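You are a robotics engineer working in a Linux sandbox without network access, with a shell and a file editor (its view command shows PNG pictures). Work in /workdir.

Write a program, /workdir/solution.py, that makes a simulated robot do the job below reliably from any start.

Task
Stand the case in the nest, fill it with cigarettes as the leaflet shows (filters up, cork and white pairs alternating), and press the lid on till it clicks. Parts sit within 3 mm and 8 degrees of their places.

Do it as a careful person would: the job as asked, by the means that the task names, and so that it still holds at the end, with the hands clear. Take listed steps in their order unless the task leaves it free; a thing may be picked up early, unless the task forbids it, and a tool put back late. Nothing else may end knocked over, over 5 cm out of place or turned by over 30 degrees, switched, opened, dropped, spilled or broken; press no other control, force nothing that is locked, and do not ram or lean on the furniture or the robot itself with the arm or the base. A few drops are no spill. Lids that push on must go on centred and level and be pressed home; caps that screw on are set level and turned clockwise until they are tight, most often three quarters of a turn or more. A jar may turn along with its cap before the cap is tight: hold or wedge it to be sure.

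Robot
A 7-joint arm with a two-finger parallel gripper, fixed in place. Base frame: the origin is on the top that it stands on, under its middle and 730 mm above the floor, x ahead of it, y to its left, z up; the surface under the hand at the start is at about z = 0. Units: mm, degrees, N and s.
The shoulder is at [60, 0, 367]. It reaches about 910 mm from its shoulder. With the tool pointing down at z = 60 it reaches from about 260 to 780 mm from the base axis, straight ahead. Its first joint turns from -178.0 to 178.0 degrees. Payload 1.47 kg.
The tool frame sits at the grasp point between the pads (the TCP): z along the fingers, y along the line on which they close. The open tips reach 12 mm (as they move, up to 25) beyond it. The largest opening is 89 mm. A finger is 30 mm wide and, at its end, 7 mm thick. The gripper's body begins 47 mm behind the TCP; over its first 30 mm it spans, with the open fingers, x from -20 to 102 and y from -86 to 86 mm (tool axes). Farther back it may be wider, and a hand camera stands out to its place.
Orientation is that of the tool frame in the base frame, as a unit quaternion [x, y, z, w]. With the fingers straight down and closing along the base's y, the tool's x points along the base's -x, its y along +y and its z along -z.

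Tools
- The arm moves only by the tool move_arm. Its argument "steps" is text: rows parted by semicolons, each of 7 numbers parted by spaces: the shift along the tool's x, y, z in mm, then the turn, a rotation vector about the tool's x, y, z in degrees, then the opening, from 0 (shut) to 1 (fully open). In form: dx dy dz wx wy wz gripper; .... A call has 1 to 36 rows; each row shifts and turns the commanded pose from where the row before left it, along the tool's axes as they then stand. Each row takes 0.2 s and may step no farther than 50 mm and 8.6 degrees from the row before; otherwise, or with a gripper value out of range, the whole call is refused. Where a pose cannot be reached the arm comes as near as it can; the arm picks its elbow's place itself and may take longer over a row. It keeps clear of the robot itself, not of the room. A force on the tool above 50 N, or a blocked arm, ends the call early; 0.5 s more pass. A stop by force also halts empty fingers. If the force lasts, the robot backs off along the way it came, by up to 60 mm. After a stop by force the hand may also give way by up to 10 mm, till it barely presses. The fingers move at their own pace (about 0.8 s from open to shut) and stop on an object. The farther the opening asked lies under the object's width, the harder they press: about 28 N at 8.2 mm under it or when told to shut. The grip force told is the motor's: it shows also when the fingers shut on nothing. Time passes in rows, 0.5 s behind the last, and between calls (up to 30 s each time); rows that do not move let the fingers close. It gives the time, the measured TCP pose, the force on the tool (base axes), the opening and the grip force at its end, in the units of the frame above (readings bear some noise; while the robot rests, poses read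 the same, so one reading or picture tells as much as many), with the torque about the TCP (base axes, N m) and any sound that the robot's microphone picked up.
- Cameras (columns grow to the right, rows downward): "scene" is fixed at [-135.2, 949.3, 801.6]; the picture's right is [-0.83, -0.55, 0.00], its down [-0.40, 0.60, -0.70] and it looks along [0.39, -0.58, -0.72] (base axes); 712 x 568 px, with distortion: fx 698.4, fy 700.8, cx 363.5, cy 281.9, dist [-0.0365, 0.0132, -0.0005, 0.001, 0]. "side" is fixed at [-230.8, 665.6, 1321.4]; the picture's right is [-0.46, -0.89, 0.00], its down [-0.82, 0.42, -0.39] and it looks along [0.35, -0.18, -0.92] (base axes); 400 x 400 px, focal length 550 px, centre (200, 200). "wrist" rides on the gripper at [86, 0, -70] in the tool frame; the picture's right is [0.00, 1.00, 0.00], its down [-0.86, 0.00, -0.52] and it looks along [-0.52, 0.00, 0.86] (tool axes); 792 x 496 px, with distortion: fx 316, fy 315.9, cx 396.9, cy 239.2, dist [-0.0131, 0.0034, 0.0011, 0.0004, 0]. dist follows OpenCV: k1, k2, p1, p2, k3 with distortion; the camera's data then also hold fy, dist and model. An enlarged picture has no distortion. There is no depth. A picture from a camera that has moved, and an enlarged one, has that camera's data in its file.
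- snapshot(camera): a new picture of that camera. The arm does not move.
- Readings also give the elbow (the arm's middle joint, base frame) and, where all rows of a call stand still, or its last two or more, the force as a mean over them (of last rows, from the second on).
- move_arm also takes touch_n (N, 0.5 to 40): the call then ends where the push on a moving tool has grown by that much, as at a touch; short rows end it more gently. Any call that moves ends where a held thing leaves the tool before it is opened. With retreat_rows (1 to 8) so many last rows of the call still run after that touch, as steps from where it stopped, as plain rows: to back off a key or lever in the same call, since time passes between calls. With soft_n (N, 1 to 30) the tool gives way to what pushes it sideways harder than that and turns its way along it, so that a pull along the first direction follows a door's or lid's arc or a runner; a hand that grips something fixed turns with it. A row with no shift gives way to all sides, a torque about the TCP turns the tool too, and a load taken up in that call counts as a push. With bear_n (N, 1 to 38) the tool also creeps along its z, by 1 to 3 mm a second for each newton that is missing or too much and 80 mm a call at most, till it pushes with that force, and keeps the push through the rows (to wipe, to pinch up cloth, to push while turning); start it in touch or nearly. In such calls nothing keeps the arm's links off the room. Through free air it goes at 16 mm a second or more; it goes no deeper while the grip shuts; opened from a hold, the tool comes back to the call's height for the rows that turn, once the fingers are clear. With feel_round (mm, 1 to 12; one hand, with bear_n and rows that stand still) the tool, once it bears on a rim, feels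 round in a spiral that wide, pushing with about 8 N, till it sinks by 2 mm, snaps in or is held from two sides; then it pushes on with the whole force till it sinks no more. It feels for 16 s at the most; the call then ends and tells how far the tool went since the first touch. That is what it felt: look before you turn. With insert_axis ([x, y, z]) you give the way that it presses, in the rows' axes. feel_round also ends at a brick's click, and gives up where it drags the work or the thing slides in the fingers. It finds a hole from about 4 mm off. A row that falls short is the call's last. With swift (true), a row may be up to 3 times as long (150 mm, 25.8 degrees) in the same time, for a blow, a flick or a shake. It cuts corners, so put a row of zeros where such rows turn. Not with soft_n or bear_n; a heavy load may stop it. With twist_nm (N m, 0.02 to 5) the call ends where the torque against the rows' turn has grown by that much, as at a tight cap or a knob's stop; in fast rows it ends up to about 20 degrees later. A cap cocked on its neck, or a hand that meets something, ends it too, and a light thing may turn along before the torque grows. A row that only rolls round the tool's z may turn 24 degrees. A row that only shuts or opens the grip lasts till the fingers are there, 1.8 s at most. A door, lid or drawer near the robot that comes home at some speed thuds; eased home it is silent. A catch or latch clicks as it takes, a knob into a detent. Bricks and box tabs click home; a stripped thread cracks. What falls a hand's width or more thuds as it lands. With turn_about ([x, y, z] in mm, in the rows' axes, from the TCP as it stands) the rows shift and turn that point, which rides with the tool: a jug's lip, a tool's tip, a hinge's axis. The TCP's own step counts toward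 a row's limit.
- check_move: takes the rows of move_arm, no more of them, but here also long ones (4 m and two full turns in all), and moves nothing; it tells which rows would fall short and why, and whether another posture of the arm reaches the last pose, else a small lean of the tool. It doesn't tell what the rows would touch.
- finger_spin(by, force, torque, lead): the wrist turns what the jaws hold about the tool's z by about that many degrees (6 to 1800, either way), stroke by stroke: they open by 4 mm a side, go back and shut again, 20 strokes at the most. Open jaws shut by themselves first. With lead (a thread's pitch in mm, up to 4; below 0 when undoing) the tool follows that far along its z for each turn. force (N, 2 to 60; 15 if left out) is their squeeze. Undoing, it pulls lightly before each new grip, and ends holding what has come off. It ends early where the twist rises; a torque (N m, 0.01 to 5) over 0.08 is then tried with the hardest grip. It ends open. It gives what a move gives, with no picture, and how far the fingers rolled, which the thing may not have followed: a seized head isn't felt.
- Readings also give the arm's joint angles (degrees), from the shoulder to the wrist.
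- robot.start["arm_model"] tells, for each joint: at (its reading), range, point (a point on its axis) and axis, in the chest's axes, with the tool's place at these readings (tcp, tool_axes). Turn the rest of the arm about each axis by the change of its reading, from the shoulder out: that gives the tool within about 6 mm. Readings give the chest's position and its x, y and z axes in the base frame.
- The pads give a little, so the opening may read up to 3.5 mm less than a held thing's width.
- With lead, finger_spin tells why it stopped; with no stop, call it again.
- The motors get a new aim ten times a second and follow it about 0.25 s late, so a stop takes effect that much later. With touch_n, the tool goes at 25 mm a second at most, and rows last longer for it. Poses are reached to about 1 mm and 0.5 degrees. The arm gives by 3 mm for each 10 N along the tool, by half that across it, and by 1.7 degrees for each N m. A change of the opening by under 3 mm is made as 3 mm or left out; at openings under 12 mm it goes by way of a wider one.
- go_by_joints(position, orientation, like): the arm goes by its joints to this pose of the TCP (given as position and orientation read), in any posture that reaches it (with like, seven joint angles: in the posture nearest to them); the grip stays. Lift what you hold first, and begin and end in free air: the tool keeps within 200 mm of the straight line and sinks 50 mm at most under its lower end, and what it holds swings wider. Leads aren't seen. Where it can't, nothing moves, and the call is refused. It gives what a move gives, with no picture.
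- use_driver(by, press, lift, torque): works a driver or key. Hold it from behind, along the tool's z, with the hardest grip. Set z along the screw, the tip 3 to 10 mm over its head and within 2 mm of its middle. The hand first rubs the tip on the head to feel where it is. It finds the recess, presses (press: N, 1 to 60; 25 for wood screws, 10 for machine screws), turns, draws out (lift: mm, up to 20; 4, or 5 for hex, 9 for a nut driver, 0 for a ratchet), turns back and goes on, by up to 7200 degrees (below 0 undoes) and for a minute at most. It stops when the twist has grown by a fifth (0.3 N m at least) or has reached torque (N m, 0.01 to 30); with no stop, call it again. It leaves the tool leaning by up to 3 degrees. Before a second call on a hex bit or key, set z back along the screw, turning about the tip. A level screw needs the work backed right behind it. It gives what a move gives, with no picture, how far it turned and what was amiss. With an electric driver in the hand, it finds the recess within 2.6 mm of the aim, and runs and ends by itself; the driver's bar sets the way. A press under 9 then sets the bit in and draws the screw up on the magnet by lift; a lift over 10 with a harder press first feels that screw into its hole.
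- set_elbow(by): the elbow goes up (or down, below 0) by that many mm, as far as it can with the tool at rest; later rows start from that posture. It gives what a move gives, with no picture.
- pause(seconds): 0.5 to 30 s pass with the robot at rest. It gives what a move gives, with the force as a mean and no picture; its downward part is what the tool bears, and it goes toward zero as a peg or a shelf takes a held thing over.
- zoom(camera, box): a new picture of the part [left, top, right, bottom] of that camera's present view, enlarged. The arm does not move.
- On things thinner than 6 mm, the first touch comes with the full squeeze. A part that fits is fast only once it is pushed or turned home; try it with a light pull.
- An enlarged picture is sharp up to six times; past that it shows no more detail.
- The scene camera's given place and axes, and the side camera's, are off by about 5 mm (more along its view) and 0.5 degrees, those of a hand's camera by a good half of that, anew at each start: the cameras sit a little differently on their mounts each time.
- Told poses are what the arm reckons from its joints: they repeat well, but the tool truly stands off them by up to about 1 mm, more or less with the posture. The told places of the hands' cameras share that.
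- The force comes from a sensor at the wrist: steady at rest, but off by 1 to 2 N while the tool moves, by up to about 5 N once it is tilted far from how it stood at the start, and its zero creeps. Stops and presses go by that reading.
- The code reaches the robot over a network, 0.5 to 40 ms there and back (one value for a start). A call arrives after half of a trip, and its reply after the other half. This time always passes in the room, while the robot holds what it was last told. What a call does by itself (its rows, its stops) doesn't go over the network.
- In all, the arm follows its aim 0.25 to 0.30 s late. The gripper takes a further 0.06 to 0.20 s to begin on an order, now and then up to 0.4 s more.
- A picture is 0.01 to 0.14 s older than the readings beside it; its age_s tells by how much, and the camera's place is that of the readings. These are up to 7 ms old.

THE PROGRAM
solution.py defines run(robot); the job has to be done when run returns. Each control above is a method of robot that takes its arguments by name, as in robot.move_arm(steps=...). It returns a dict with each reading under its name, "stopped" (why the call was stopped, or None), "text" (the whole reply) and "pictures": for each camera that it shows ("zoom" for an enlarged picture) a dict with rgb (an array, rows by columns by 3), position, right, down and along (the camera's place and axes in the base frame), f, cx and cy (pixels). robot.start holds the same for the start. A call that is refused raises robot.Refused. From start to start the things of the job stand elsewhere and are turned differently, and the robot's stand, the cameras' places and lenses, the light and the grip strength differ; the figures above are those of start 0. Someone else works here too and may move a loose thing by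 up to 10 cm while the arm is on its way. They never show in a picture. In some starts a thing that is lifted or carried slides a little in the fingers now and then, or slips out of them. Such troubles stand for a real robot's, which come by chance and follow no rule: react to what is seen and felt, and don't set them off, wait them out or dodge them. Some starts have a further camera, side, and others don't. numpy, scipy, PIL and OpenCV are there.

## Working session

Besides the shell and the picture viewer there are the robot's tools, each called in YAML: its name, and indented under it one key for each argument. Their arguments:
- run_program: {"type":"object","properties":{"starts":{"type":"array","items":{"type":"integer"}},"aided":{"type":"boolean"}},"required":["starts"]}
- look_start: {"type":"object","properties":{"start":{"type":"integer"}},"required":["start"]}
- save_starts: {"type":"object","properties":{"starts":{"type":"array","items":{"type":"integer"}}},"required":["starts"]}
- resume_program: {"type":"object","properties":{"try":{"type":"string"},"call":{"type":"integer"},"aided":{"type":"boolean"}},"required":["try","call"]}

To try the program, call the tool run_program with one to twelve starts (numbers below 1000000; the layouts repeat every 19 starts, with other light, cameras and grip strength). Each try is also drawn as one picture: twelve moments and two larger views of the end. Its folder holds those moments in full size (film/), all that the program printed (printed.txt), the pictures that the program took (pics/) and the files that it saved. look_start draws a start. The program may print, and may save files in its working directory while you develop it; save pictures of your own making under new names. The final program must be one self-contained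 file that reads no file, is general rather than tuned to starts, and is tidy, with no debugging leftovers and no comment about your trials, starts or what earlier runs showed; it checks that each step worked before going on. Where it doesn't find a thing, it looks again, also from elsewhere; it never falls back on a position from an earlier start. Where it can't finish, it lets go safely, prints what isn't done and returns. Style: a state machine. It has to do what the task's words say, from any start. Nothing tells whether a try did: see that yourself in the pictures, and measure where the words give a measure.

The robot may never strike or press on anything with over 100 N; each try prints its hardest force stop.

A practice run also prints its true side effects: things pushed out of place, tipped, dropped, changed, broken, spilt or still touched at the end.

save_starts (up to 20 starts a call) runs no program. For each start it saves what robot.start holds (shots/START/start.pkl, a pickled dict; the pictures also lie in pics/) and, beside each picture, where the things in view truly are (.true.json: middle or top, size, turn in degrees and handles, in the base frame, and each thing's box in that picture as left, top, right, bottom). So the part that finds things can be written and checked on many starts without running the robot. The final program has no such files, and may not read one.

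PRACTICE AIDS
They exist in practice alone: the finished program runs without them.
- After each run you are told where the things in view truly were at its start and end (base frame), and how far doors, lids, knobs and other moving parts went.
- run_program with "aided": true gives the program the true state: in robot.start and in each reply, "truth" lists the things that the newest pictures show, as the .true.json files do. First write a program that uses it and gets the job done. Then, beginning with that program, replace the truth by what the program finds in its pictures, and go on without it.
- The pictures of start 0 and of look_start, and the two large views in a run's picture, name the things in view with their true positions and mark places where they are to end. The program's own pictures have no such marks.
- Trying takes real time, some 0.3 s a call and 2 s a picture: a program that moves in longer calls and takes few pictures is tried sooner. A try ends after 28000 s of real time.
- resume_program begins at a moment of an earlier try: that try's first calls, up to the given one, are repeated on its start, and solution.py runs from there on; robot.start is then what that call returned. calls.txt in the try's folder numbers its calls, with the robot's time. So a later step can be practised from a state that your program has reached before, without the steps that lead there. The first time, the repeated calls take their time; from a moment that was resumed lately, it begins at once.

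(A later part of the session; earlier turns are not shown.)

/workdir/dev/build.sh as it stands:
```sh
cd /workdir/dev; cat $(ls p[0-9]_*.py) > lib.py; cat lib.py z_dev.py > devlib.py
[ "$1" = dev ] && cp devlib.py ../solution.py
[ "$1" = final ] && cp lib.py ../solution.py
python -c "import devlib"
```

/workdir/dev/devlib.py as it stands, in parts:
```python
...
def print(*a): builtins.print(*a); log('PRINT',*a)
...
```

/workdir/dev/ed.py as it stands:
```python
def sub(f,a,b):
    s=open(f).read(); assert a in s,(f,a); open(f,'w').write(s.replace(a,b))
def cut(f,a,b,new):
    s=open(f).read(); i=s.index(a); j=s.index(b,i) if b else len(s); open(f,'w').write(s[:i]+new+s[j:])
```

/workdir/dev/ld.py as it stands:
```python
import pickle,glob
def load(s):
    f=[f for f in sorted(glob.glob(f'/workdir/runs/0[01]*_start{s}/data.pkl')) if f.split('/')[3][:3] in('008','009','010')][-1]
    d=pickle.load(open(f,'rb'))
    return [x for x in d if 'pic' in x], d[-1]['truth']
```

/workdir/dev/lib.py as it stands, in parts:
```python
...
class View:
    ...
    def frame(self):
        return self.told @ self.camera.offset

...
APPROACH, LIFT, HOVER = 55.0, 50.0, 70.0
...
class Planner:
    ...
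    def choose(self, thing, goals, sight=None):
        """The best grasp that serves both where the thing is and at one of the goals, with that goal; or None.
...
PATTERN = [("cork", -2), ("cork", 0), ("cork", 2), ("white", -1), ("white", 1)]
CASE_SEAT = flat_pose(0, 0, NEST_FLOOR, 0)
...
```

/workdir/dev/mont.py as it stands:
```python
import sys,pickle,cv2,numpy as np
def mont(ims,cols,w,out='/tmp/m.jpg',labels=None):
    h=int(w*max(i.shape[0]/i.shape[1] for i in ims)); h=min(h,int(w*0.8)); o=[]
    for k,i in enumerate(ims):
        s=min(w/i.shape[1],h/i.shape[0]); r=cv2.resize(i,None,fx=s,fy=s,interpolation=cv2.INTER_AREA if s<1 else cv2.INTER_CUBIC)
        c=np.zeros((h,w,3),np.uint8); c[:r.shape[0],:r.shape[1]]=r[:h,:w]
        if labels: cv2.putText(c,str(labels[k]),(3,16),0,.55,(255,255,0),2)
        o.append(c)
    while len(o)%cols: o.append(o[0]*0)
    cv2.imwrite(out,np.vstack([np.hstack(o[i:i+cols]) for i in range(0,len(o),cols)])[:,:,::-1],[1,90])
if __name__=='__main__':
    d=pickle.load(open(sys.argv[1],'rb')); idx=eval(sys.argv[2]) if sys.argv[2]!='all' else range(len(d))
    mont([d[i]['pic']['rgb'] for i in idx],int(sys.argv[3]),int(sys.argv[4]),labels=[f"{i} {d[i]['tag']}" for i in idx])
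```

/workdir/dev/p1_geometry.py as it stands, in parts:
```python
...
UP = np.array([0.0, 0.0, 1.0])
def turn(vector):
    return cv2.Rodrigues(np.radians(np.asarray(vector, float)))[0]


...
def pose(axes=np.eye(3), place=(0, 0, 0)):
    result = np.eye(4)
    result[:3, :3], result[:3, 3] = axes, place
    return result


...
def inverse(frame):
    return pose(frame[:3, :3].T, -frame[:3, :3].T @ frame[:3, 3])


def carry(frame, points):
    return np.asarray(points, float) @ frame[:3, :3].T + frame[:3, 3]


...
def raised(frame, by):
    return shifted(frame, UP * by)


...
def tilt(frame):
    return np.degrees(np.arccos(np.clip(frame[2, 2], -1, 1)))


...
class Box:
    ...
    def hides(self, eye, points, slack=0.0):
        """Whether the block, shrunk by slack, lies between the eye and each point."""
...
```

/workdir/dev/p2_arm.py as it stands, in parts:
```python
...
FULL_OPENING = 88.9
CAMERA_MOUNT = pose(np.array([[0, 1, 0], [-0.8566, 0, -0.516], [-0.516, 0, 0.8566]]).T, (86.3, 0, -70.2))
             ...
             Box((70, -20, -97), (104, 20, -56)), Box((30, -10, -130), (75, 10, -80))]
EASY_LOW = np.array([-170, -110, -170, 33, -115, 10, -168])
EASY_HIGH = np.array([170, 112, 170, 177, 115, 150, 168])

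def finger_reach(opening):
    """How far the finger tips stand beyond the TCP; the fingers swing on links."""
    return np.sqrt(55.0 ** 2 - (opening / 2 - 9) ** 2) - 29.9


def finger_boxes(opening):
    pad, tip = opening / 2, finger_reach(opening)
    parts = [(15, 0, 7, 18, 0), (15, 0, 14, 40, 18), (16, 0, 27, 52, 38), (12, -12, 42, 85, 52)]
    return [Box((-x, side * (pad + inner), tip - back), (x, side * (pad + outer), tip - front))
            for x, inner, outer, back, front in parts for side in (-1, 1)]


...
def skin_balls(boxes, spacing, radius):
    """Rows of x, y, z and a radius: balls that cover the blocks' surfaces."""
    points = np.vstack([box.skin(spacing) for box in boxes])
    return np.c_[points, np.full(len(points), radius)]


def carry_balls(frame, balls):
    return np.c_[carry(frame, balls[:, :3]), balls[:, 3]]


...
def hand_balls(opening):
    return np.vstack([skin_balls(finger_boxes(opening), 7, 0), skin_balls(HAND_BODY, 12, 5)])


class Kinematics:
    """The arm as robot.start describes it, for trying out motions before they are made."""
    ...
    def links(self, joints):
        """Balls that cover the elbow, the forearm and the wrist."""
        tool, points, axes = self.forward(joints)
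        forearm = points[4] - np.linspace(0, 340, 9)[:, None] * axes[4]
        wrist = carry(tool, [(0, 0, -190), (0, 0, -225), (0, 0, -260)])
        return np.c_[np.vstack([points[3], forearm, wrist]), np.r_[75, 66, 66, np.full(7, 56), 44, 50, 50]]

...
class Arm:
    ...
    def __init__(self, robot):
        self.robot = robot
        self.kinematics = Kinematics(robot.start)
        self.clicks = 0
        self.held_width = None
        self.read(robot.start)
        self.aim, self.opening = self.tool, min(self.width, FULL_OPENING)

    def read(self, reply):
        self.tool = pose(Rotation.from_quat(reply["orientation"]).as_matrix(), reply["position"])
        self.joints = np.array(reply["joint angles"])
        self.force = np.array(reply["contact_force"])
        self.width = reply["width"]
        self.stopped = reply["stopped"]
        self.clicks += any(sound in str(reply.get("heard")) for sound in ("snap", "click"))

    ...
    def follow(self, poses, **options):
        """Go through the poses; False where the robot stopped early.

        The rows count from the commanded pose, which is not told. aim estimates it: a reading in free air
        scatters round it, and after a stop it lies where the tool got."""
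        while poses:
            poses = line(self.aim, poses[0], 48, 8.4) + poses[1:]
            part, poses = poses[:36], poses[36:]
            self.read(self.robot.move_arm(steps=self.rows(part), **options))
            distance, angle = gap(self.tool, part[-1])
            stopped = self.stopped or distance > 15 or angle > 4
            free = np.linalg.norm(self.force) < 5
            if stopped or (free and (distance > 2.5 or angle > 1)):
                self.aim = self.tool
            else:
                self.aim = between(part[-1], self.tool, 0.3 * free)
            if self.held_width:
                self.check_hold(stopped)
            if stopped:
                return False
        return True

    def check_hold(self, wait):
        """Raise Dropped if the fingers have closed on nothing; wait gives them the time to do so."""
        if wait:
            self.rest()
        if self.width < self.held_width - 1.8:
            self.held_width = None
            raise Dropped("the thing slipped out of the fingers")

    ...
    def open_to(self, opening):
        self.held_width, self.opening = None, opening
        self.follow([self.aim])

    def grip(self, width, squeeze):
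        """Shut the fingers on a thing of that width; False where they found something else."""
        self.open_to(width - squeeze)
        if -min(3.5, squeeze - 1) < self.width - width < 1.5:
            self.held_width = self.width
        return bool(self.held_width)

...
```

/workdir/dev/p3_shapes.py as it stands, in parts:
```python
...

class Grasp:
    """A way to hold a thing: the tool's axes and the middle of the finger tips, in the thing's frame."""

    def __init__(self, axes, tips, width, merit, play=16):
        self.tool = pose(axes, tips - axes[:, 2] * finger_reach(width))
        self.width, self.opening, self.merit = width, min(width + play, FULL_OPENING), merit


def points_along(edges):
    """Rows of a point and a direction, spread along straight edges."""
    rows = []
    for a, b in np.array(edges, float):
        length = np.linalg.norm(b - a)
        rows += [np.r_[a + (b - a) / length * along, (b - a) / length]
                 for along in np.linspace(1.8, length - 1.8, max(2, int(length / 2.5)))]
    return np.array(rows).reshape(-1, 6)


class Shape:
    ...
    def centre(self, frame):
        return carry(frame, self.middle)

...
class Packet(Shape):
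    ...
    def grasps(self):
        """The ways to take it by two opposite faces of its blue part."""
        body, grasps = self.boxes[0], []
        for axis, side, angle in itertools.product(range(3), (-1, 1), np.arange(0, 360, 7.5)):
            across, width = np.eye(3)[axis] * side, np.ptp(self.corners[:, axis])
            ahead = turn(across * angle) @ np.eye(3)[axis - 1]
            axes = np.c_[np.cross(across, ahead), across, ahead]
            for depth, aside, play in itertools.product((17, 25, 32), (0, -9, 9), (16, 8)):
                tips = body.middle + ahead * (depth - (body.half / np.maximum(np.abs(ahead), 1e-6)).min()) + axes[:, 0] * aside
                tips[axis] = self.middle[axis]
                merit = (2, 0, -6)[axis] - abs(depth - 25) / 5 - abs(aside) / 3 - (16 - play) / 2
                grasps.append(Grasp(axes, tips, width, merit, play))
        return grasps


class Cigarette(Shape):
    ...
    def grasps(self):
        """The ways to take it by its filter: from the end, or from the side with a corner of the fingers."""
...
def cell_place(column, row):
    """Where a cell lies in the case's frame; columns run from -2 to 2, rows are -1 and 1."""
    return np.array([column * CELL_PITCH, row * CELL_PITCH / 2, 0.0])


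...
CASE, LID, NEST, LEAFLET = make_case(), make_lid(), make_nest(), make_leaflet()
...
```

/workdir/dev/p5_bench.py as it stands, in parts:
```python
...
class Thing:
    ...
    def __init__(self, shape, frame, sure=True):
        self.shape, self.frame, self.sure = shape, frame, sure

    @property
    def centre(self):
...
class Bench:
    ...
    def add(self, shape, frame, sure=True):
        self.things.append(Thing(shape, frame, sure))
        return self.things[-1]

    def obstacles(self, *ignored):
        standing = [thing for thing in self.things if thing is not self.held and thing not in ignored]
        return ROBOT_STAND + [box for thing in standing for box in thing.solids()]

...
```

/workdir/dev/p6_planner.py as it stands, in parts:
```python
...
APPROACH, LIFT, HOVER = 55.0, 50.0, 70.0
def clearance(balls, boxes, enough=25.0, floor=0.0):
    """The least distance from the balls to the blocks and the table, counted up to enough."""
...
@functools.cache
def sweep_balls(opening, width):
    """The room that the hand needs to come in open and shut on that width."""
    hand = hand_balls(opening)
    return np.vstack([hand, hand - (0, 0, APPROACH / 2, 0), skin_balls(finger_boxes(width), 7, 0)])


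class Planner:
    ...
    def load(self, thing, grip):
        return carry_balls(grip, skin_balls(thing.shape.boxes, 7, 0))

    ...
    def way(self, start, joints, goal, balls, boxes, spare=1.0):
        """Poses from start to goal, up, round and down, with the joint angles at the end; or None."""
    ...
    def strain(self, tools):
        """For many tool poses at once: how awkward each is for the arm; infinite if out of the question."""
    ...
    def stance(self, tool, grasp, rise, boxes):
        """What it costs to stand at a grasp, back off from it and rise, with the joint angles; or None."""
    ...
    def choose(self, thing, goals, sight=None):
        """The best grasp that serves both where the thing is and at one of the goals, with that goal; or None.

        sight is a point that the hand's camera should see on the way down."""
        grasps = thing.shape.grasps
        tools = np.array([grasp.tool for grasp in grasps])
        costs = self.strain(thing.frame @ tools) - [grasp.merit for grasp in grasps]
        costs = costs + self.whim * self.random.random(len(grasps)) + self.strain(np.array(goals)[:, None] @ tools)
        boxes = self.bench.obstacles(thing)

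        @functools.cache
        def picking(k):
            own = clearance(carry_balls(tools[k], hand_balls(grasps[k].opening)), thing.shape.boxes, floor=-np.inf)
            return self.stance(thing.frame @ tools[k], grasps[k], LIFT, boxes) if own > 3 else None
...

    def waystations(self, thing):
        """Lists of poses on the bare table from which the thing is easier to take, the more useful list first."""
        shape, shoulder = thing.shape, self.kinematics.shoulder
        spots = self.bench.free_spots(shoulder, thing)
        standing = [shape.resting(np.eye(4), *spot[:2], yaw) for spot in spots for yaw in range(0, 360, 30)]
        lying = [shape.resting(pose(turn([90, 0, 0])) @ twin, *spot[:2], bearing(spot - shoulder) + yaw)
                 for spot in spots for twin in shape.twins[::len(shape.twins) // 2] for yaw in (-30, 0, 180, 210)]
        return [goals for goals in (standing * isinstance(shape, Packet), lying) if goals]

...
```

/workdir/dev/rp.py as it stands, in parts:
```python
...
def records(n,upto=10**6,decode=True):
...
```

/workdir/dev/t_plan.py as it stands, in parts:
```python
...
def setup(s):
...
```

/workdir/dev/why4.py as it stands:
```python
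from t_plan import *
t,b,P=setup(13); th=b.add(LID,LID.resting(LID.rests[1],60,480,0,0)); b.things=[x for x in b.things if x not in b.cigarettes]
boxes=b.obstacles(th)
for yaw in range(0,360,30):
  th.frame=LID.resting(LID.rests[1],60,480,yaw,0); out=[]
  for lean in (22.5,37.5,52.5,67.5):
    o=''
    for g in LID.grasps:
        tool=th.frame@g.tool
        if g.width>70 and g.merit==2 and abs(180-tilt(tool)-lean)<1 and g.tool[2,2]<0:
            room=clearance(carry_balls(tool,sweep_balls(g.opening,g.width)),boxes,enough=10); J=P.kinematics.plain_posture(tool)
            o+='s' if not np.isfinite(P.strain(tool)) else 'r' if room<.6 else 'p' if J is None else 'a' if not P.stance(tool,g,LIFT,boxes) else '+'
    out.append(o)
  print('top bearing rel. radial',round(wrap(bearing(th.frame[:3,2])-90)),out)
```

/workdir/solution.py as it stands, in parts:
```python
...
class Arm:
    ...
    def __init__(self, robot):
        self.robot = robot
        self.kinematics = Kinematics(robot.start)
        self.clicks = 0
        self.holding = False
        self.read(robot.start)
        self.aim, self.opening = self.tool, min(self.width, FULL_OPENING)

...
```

```bash
cd /workdir/dev; python - <<'E'
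from ed import sub,cut
sub('p2_arm.py','EASY_LOW = np.array([-170, -110, -170, 33, -115, 10, -168])\nEASY_HIGH = np.array([170, 112, 170, 177, 115, 150, 168])',
 'EASY_LOW = np.array([-170, -110, -170, 33, -115, -70, -168])\nEASY_HIGH = np.array([170, 112, 170, 178, 115, 150, 168])')
sub('p6_planner.py','for yaw in (-30, 0, 180, 210)]','for yaw in (60, 90, 120, 240, 270, 300)]')
E
sh build.sh; python why4.py; sed -i 's/        if not r: print(.*/        if not r: print("  case",s,c0[0],round(c0[1]),round(c0[2]))/; s/        if not q: print(.*/        if not q: print("  lid",s,l0[0],round(l0[1]))/' t_plan.py;  (OPENBLAS_NUM_THREADS=1 python t_plan.py 0 9 8 > /tmp/a 2>&1 & OPENBLAS_NUM_THREADS=1 python t_plan.py 9 19 8 > /tmp/b 2>&1; wait); cat /tmp/a /tmp/b
```

```text
top bearing rel. radial -180 ['s+', 's+', 'sp', 'sr']
top bearing rel. radial -150 ['++', '++', 'r+', 'rr']
top bearing rel. radial -120 ['++', 'r+', 'r+', 'rr']
top bearing rel. radial -90 ['r+', 'r+', 'rr', 'rr']
top bearing rel. radial -60 ['++', '++', 'r+', 'rr']
top bearing rel. radial -30 ['++', '++', 'ra', 'ss']
top bearing rel. radial 0 ['+s', '+s', 'ss', 'ss']
top bearing rel. radial 30 ['++', '++', 'ra', 'ss']
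top bearing rel. radial 60 ['aa', 'aa', 'ra', 'rr']
top bearing rel. radial 90 ['aa', 'aa', 'ra', 'rr']
top bearing rel. radial 120 ['aa', 'aa', 'ra', 'rr']
top bearing rel. radial 150 ['aa', 'aa', 'rp', 'rr']
0 11 11 11 21 21 11 21 21 31
1 11 11 11 11 11 12 12(0/16s) 11 11
  case 2 [ 224. -123.   17.] 90 -7
2 11 12 12 11 12 11 X1 12 11
  case 3 [308. 724.  47.] 0 -177
  case 3 [299. 721.  47.] 0 58
  case 3 [298. 736.  47.] 0 -94
  case 3 [311. 732.  29.] 90 71
3 X2 X2 X1 21 11 22 12 X2 11
4 11 11 21 12 11 12 12 11 11
5 21 11 12 21 11 11 21 11 12
6 11 11 21 21 11 22 21 32(6/49s) 11
  case 7 [217.  72.  47.] 0 25
  case 7 [218.  79.  29.] 90 -2
  case 7 [219. 104.  29.] 90 82
  case 7 [235.  91.  29.] 90 66
7 X1 X3 11 11 13 X2(4/10s) 13 12 X3
8 32(3/60s) 33 12 12 11 12 21 12 12(0/10s)
[(('c', 0), 9), (('c', 1), 53), (('c', 2), 15), (('c', 3), 4), (('l', 1), 50), (('l', 2), 26), (('l', 3), 5)]
9 11 11 21 12 12 22 12 22 11
10 12 12 21 11 11 21 11 31 12
  case 11 [268.  32.  29.] 90 9
11 11 11 11 11 11 11 X1 21(11/1s) 12(0/11s)
12 21 11 21 13 31 12 11 22 12
13 11 12 11 21 12 22 21 11 11
14 12 11 11 21 12 31 11 11 12
  lid 15 [306. 719.  28.] -115
15 1X 23 12 11 11 22 12 21 12
16 11 11 11 11 11 11 12 21 11
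17 12 11 22 12 11 12 11 11 12
  case 18 [172. 765.  17.] 90 -75
  case 18 [103. 778.  36.] 0 95
18 13 23 X1 11 13 X1 21 13 12
[(('c', 0), 3), (('c', 1), 64), (('c', 2), 20), (('c', 3), 3), (('l', 0), 1), (('l', 1), 54), (('l', 2), 29), (('l', 3), 6)]
```

```bash
cd /workdir/dev; python - <<'E'
from ed import sub,cut
f='p3_shapes.py'
s=open(f).read()
a=s.index('class Grasp:'); b=s.index('def points_along')
s=s[:a]+'''class Grasp:
    """A way to hold a thing, from the tool's axes and the middle of the finger tips in the thing's frame.

    tool is where the hand goes, held is where it is once the fingers have shut. With a skew the two differ:
    the hand comes in aslant, and the pads tip the thing as they shut."""

    def __init__(self, axes, tips, width, merit, play=16, skew=0):
        self.held = pose(axes, tips - axes[:, 2] * finger_reach(width))
        pads = pose(place=(0, 0, finger_reach(width) - 9))
        self.tool = self.held @ pads @ pose(turn([skew, 0, 0])) @ inverse(pads) if skew else self.held
        self.width, self.opening, self.merit = width, min(width + play, FULL_OPENING), merit


'''+s[b:]
a=s.index("            for depth, aside, play in itertools"); b=s.index("        return grasps",a)
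s=s[:a]+'''            for depth, aside, play, skew in variants:
                tips = body.middle + ahead * (depth - (body.half / np.maximum(np.abs(ahead), 1e-6)).min()) + axes[:, 0] * aside
                tips[axis] = self.middle[axis]
                merit = (2, 0, -6)[axis] - abs(depth - 25) / 4 - abs(aside) / 3 - (play < 16) * 4 - abs(skew)
                grasps.append(Grasp(axes, tips, width, merit, play, skew))
'''+s[b:]
open(f,'w').write(s)
sub(f,'''        body, grasps = self.boxes[0], []
''','''        body, grasps = self.boxes[0], []
        variants = [*itertools.product((11, 17, 25, 32), (0, -9, 9), (16, 8), (0,)),
                    *itertools.product((17, 24), (0,), (20,), (-14, -7, 7, 14))]
''')
f='p2_arm.py'
sub(f,"        self.held_width = None\n        self.read(","        self.holding = False\n        self.read(")
sub(f,"            if self.held_width:\n","            if self.holding:\n")
sub(f,'''        if self.width < self.held_width - 1.8:
            self.held_width = None''','''        if self.width < self.opening + 1.3:
            self.holding = False''')
sub(f,"self.held_width, self.opening = None, opening","self.holding, self.opening = False, opening")
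sub(f,'''        if -min(3.5, squeeze - 1) < self.width - width < 1.5:
            self.held_width = self.width
        return bool(self.held_width)''','''        self.holding = self.opening + squeeze / 2 < self.width < width + squeeze * 0.6
        return self.holding''')
f='p6_planner.py'
s=open(f).read()
a=s.index("        grasps = thing.shape.grasps\n"); b=s.index("    def waystations")
s=s[:a]+'''        grasps, boxes = thing.shape.grasps, self.bench.obstacles(thing)
        picks, holds = thing.frame @ [grasp.tool for grasp in grasps], np.array([grasp.held for grasp in grasps])
        costs = self.strain(picks) - [grasp.merit for grasp in grasps] + self.whim * self.random.random(len(grasps))
        usable = np.flatnonzero(costs < np.inf)
        costs = costs[usable] + self.strain(np.array(goals)[:, None] @ holds[usable])

        @functools.cache
        def picking(k):
            own = clearance(carry_balls(grasps[k].tool, sweep_balls(grasps[k].opening)), thing.shape.boxes, floor=-np.inf)
            return self.stance(picks[k], grasps[k], thing.rise, boxes) if own > 2.5 else None

        best, lowest, trials, hopeless = None, np.inf, 0, set()
        for g, n in zip(*np.unravel_index(np.argsort(costs, axis=None), costs.shape)):
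            k = usable[n]
            if costs[g, n] >= lowest or trials > (100 if best else 1500):
                break
            kind = (g, holds[k, :3, :3].tobytes())
            if kind in hopeless or not picking(k) or costs[g, n] + picking(k)[0] >= lowest:
                continue
            trials += 1
            tool = goals[g] @ holds[k]
            placing = self.stance(tool, grasps[k], HOVER, boxes)
            if placing:
                eye = carry(raised(tool, HOVER / 2), CAMERA_MOUNT[:3, 3])
                blind = sight is not None and any(box.hides(eye, sight[None])[0] for box in boxes)
                cost = costs[g, n] + picking(k)[0] + placing[0] + 4 * blind
                if cost >= lowest:
                    continue
                balls = np.vstack([hand_balls(grasps[k].width), self.load(thing, inverse(holds[k]))])
                if self.way(raised(picks[k], thing.rise), picking(k)[1], raised(tool, HOVER), balls, boxes):
                    best, lowest = (grasps[k], goals[g]), cost
                else:
                    hopeless.add(kind)
                    trials += 30
        return best

'''+s[b:]
open(f,'w').write(s)
sub(f,'''def sweep_balls(opening, width):
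    """The room that the hand needs to come in open and shut on that width."""
    hand = hand_balls(opening)
    return np.vstack([hand, hand - (0, 0, APPROACH / 2, 0), skin_balls(finger_boxes(width), 7, 0)])''','''def sweep_balls(opening, width=None):
    """The room that the hand needs to come in open, and then to shut on that width."""
    hand = hand_balls(opening)
    shut = [skin_balls(finger_boxes(width), 7, 0)] if width else []
    return np.vstack([hand, hand - (0, 0, APPROACH / 2, 0), *shut])''')
sub('p5_bench.py','''        self.shape, self.frame, self.sure = shape, frame, sure
''','''        self.shape, self.frame, self.sure = shape, frame, sure
        self.rise = 50
''')
E
sh build.sh; (OPENBLAS_NUM_THREADS=1 python t_plan.py 0 9 8 > /tmp/a 2>&1 & OPENBLAS_NUM_THREADS=1 python t_plan.py 9 19 8 > /tmp/b 2>&1; wait); cat /tmp/a /tmp/b
```

```text
0 11 11 11 31 21 11 11 21 21
1 11 12(0/13s) 11 11 11 11 12(0/10s) 11 11
  case 2 [ 224. -123.   17.] 90 -7
2 11! 12 12 11 12 11 X1 12 11
3 11 12 11 21 11 21 12 22 11
4 11 11 21 12 11 11 12 11 11
5 21 11 11 21(9/1s) 11 11 21 11 11
6 11! 11 21 21 11 12 21 21 11
7 11 32(9/2s) 11 11 13 22(6/9s) 13 11 21
8 22!!(5/15s) 32(7/11s) 12 11 11 12 21 12 12
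[(('c', 0), 1), (('c', 1), 59), (('c', 2), 18), (('c', 3), 3), (('l', 1), 59), (('l', 2), 20), (('l', 3), 2)]
9 11! 11 21 12 12(0/9s) 11 11 22 11
10 12 12 21 11 11 21 11 31 12
11 11 11 11 11 11 11 31 21 11
12 21!! 11 11 12 21 11 11 12 12
13 11 12 11 21 12 31 21 11 11
14 12 11 11 21 12 21 11 11 12
15 12 21 11 11 11 22 11 21 12
16 11! 11 11 11 11 11 12 21 11
17 12 11 12 11 11 12 11 11 12
18 13 33 21 11 13 11 21 13 11
[(('c', 1), 69), (('c', 2), 17), (('c', 3), 4), (('l', 1), 64), (('l', 2), 22), (('l', 3), 4)]
```

```bash
cd /workdir/dev; cat > why5.py <<'E'
from t_plan import *
for s in (8,2):
  t,b,P=setup(s); b.case=b.add(CASE,b.nest.frame@CASE_SEAT)
  C=collections.Counter(); st,way=P.stance,P.way
  def st2(tool,g,rise,boxes): r=st(tool,g,rise,boxes); C['pick' if rise==LIFT else 'place',bool(r)]+=1; return r
  def way2(*a): r=way(*a); C['way',bool(r)]+=1; return r
  P.stance,P.way=st2,way2
  for (kind,col),row in itertools.product(PATTERN,(-1,1)):
    c=next(x for x in b.cigarettes if x.shape.kind==kind and x.frame[2,3]<12); seat=b.case.frame@pose(place=cell_place(col,row)+UP*4)
    C.clear(); t0=time.time(); p=P.choose(c,[raised(seat,40)@tw for tw in c.shape.twins])
    if kind=='cork': print(s,c.centre,round(np.hypot(c.centre[0]-60,c.centre[1])),dict(C),f'{time.time()-t0:.1f}',p and (round(180-tilt(c.frame@p[0].tool)),p[0].merit))
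    c.frame=seat
E
python why5.py
```

```text
8 [673. 349.  61.] 705 {('pick', True): 1, ('place', True): 1, ('way', True): 1} 0.1 (10, 0)
8 [633. 311.  61.] 652 {('pick', True): 1, ('place', True): 1, ('way', True): 1} 0.1 (0, 0)
8 [594. 273.  61.] 599 {('pick', True): 1, ('place', True): 1, ('way', True): 1} 0.0 (0, 0)
8 [728. 291.  61.] 729 {('pick', True): 1, ('place', True): 1, ('way', True): 1} 0.1 (10, 0)
8 [689. 253.  61.] 678 {('pick', True): 1, ('place', True): 1, ('way', True): 1} 0.0 (0, 0)
8 [649. 215.  61.] 627 {('pick', True): 1, ('place', True): 1, ('way', True): 1} 0.1 (0, 0)
2 [676. 357.  61.] 712 {('pick', True): 1, ('place', True): 1, ('way', True): 1} 0.1 (10, 0)
2 [637. 318.  61.] 659 {('pick', True): 1, ('place', True): 1, ('way', True): 1} 0.1 (0, 0)
2 [598. 279.  61.] 606 {('pick', True): 1, ('place', True): 1, ('way', True): 1} 0.1 (0, 0)
2 [732. 301.  61.] 736 {('pick', True): 1, ('place', True): 1, ('way', True): 1} 0.1 (20, 0)
2 [693. 262.  61.] 685 {('pick', True): 1, ('place', True): 1, ('way', True): 1} 0.1 (10, 0)
2 [654. 223.  61.] 635 {('pick', True): 1, ('place', True): 1, ('way', True): 1} 0.1 (0, 0)
```

```bash
cd /workdir/dev; sed -i "s/if kind=='cork': print/if not p or kind=='white': print/; s/  C=collections.Counter(); st,way/  x=t['case lid']; b.lid=b.add(LID,LID.resting(LID.rests[1],*x['centre'][:2],x['yaw'],11.1)); b.case.frame=b.case.frame@(HALF_TURN if s==2 else np.eye(4))\n&/" why5.py; python why5.py; grep -n "bad+=" t_plan.py
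```

```text
8 [406. -37.  61.] 348 {('pick', True): 1, ('place', True): 1, ('way', True): 1} 0.1 (0, 0)
8 [372. -74.  61.] 321 {('pick', True): 1, ('place', True): 1, ('way', True): 1} 0.1 (0, 0)
8 [ 339. -111.   61.] 300 {('pick', True): 10, ('place', True): 49, ('way', False): 49} 5.4 None
8 [ 306. -149.   61.] 287 {('pick', True): 9, ('place', True): 49, ('way', False): 49} 5.0 None
2 [410. -21.  61.] 351 {('pick', True): 1, ('place', True): 1, ('way', True): 1} 0.0 (0, 0)
2 [375. -57.  61.] 320 {('pick', True): 1, ('place', True): 1, ('way', True): 1} 0.0 (0, 0)
2 [340. -92.  61.] 294 {('pick', True): 1, ('place', True): 1, ('way', True): 1} 0.1 (0, 0)
2 [ 304. -127.   61.] 275 {('pick', True): 9, ('place', True): 49, ('way', False): 49} 5.2 None
52:            if not k: bad+=not P.choose(c,[raised(seat,40)@tw for tw in c.shape.twins])
```

```bash
cd /workdir/dev; python - <<'E'
import rp,numpy as np,devlib as L
np.set_printoptions(precision=0,suppress=True,linewidth=200)
R=rp.records('015_start5',10,decode=False); K=L.Kinematics(R[0][2])
for i,(n,k,r) in enumerate(R):
    if 'position' in r: print(i,n,r['position'],r['joint angles'],r['elbow'],L.clearance(K.links(np.array(r['joint angles'])),L.ROBOT_STAND,200))
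E
python - <<'E'
import cv2,sys
sys.path.insert(0,'/workdir/dev')
from mont import mont
mont([cv2.imread(f'/workdir/shots/{s}/pics/000_scene.png')[:,:,::-1] for s in (12,10,16)],3,560)
E
```

```text
0 start [518.3, 32.9, 254.4] [-76.1, 32.1, 87.8, 123.7, -37.5, 60.9, -148.2] [149.0, -139.9, 613.9] 200
1 move_arm [518.3, 32.8, 254.4] [-76.1, 32.2, 87.8, 123.7, -37.5, 60.9, -148.2] [149.0, -139.9, 613.9] 200
2 move_arm [517.7, 33.1, 400.0] [-84.3, 30.4, 105.3, 107.9, -29.6, 82.0, -152.3] [123.8, -131.0, 626.9] 200
3 go_by_joints [379.4, -241.5, 399.9] [-36.6, -36.0, -0.4, 147.4, -0.4, 40.6, 0.3] [-44.0, 77.0, 634.9] -24.16326399195688
5 move_arm [379.4, -241.2, 400.3] [-36.6, -36.0, -0.3, 147.3, -0.4, 40.7, 0.3] [-44.0, 77.0, 634.9] -24.214342355242998
6 go_by_joints [459.6, -13.9, 399.6] [-2.0, -36.2, 0.0, 147.7, -0.2, 40.4, 0.2] [-70.9, 4.1, 634.0] 45.5913803630782
8 move_arm [395.4, 217.1, 401.0] [21.7, -36.7, 10.0, 147.1, 10.0, 41.6, -7.4] [-67.9, -40.7, 632.9] 80.3288293318403
```

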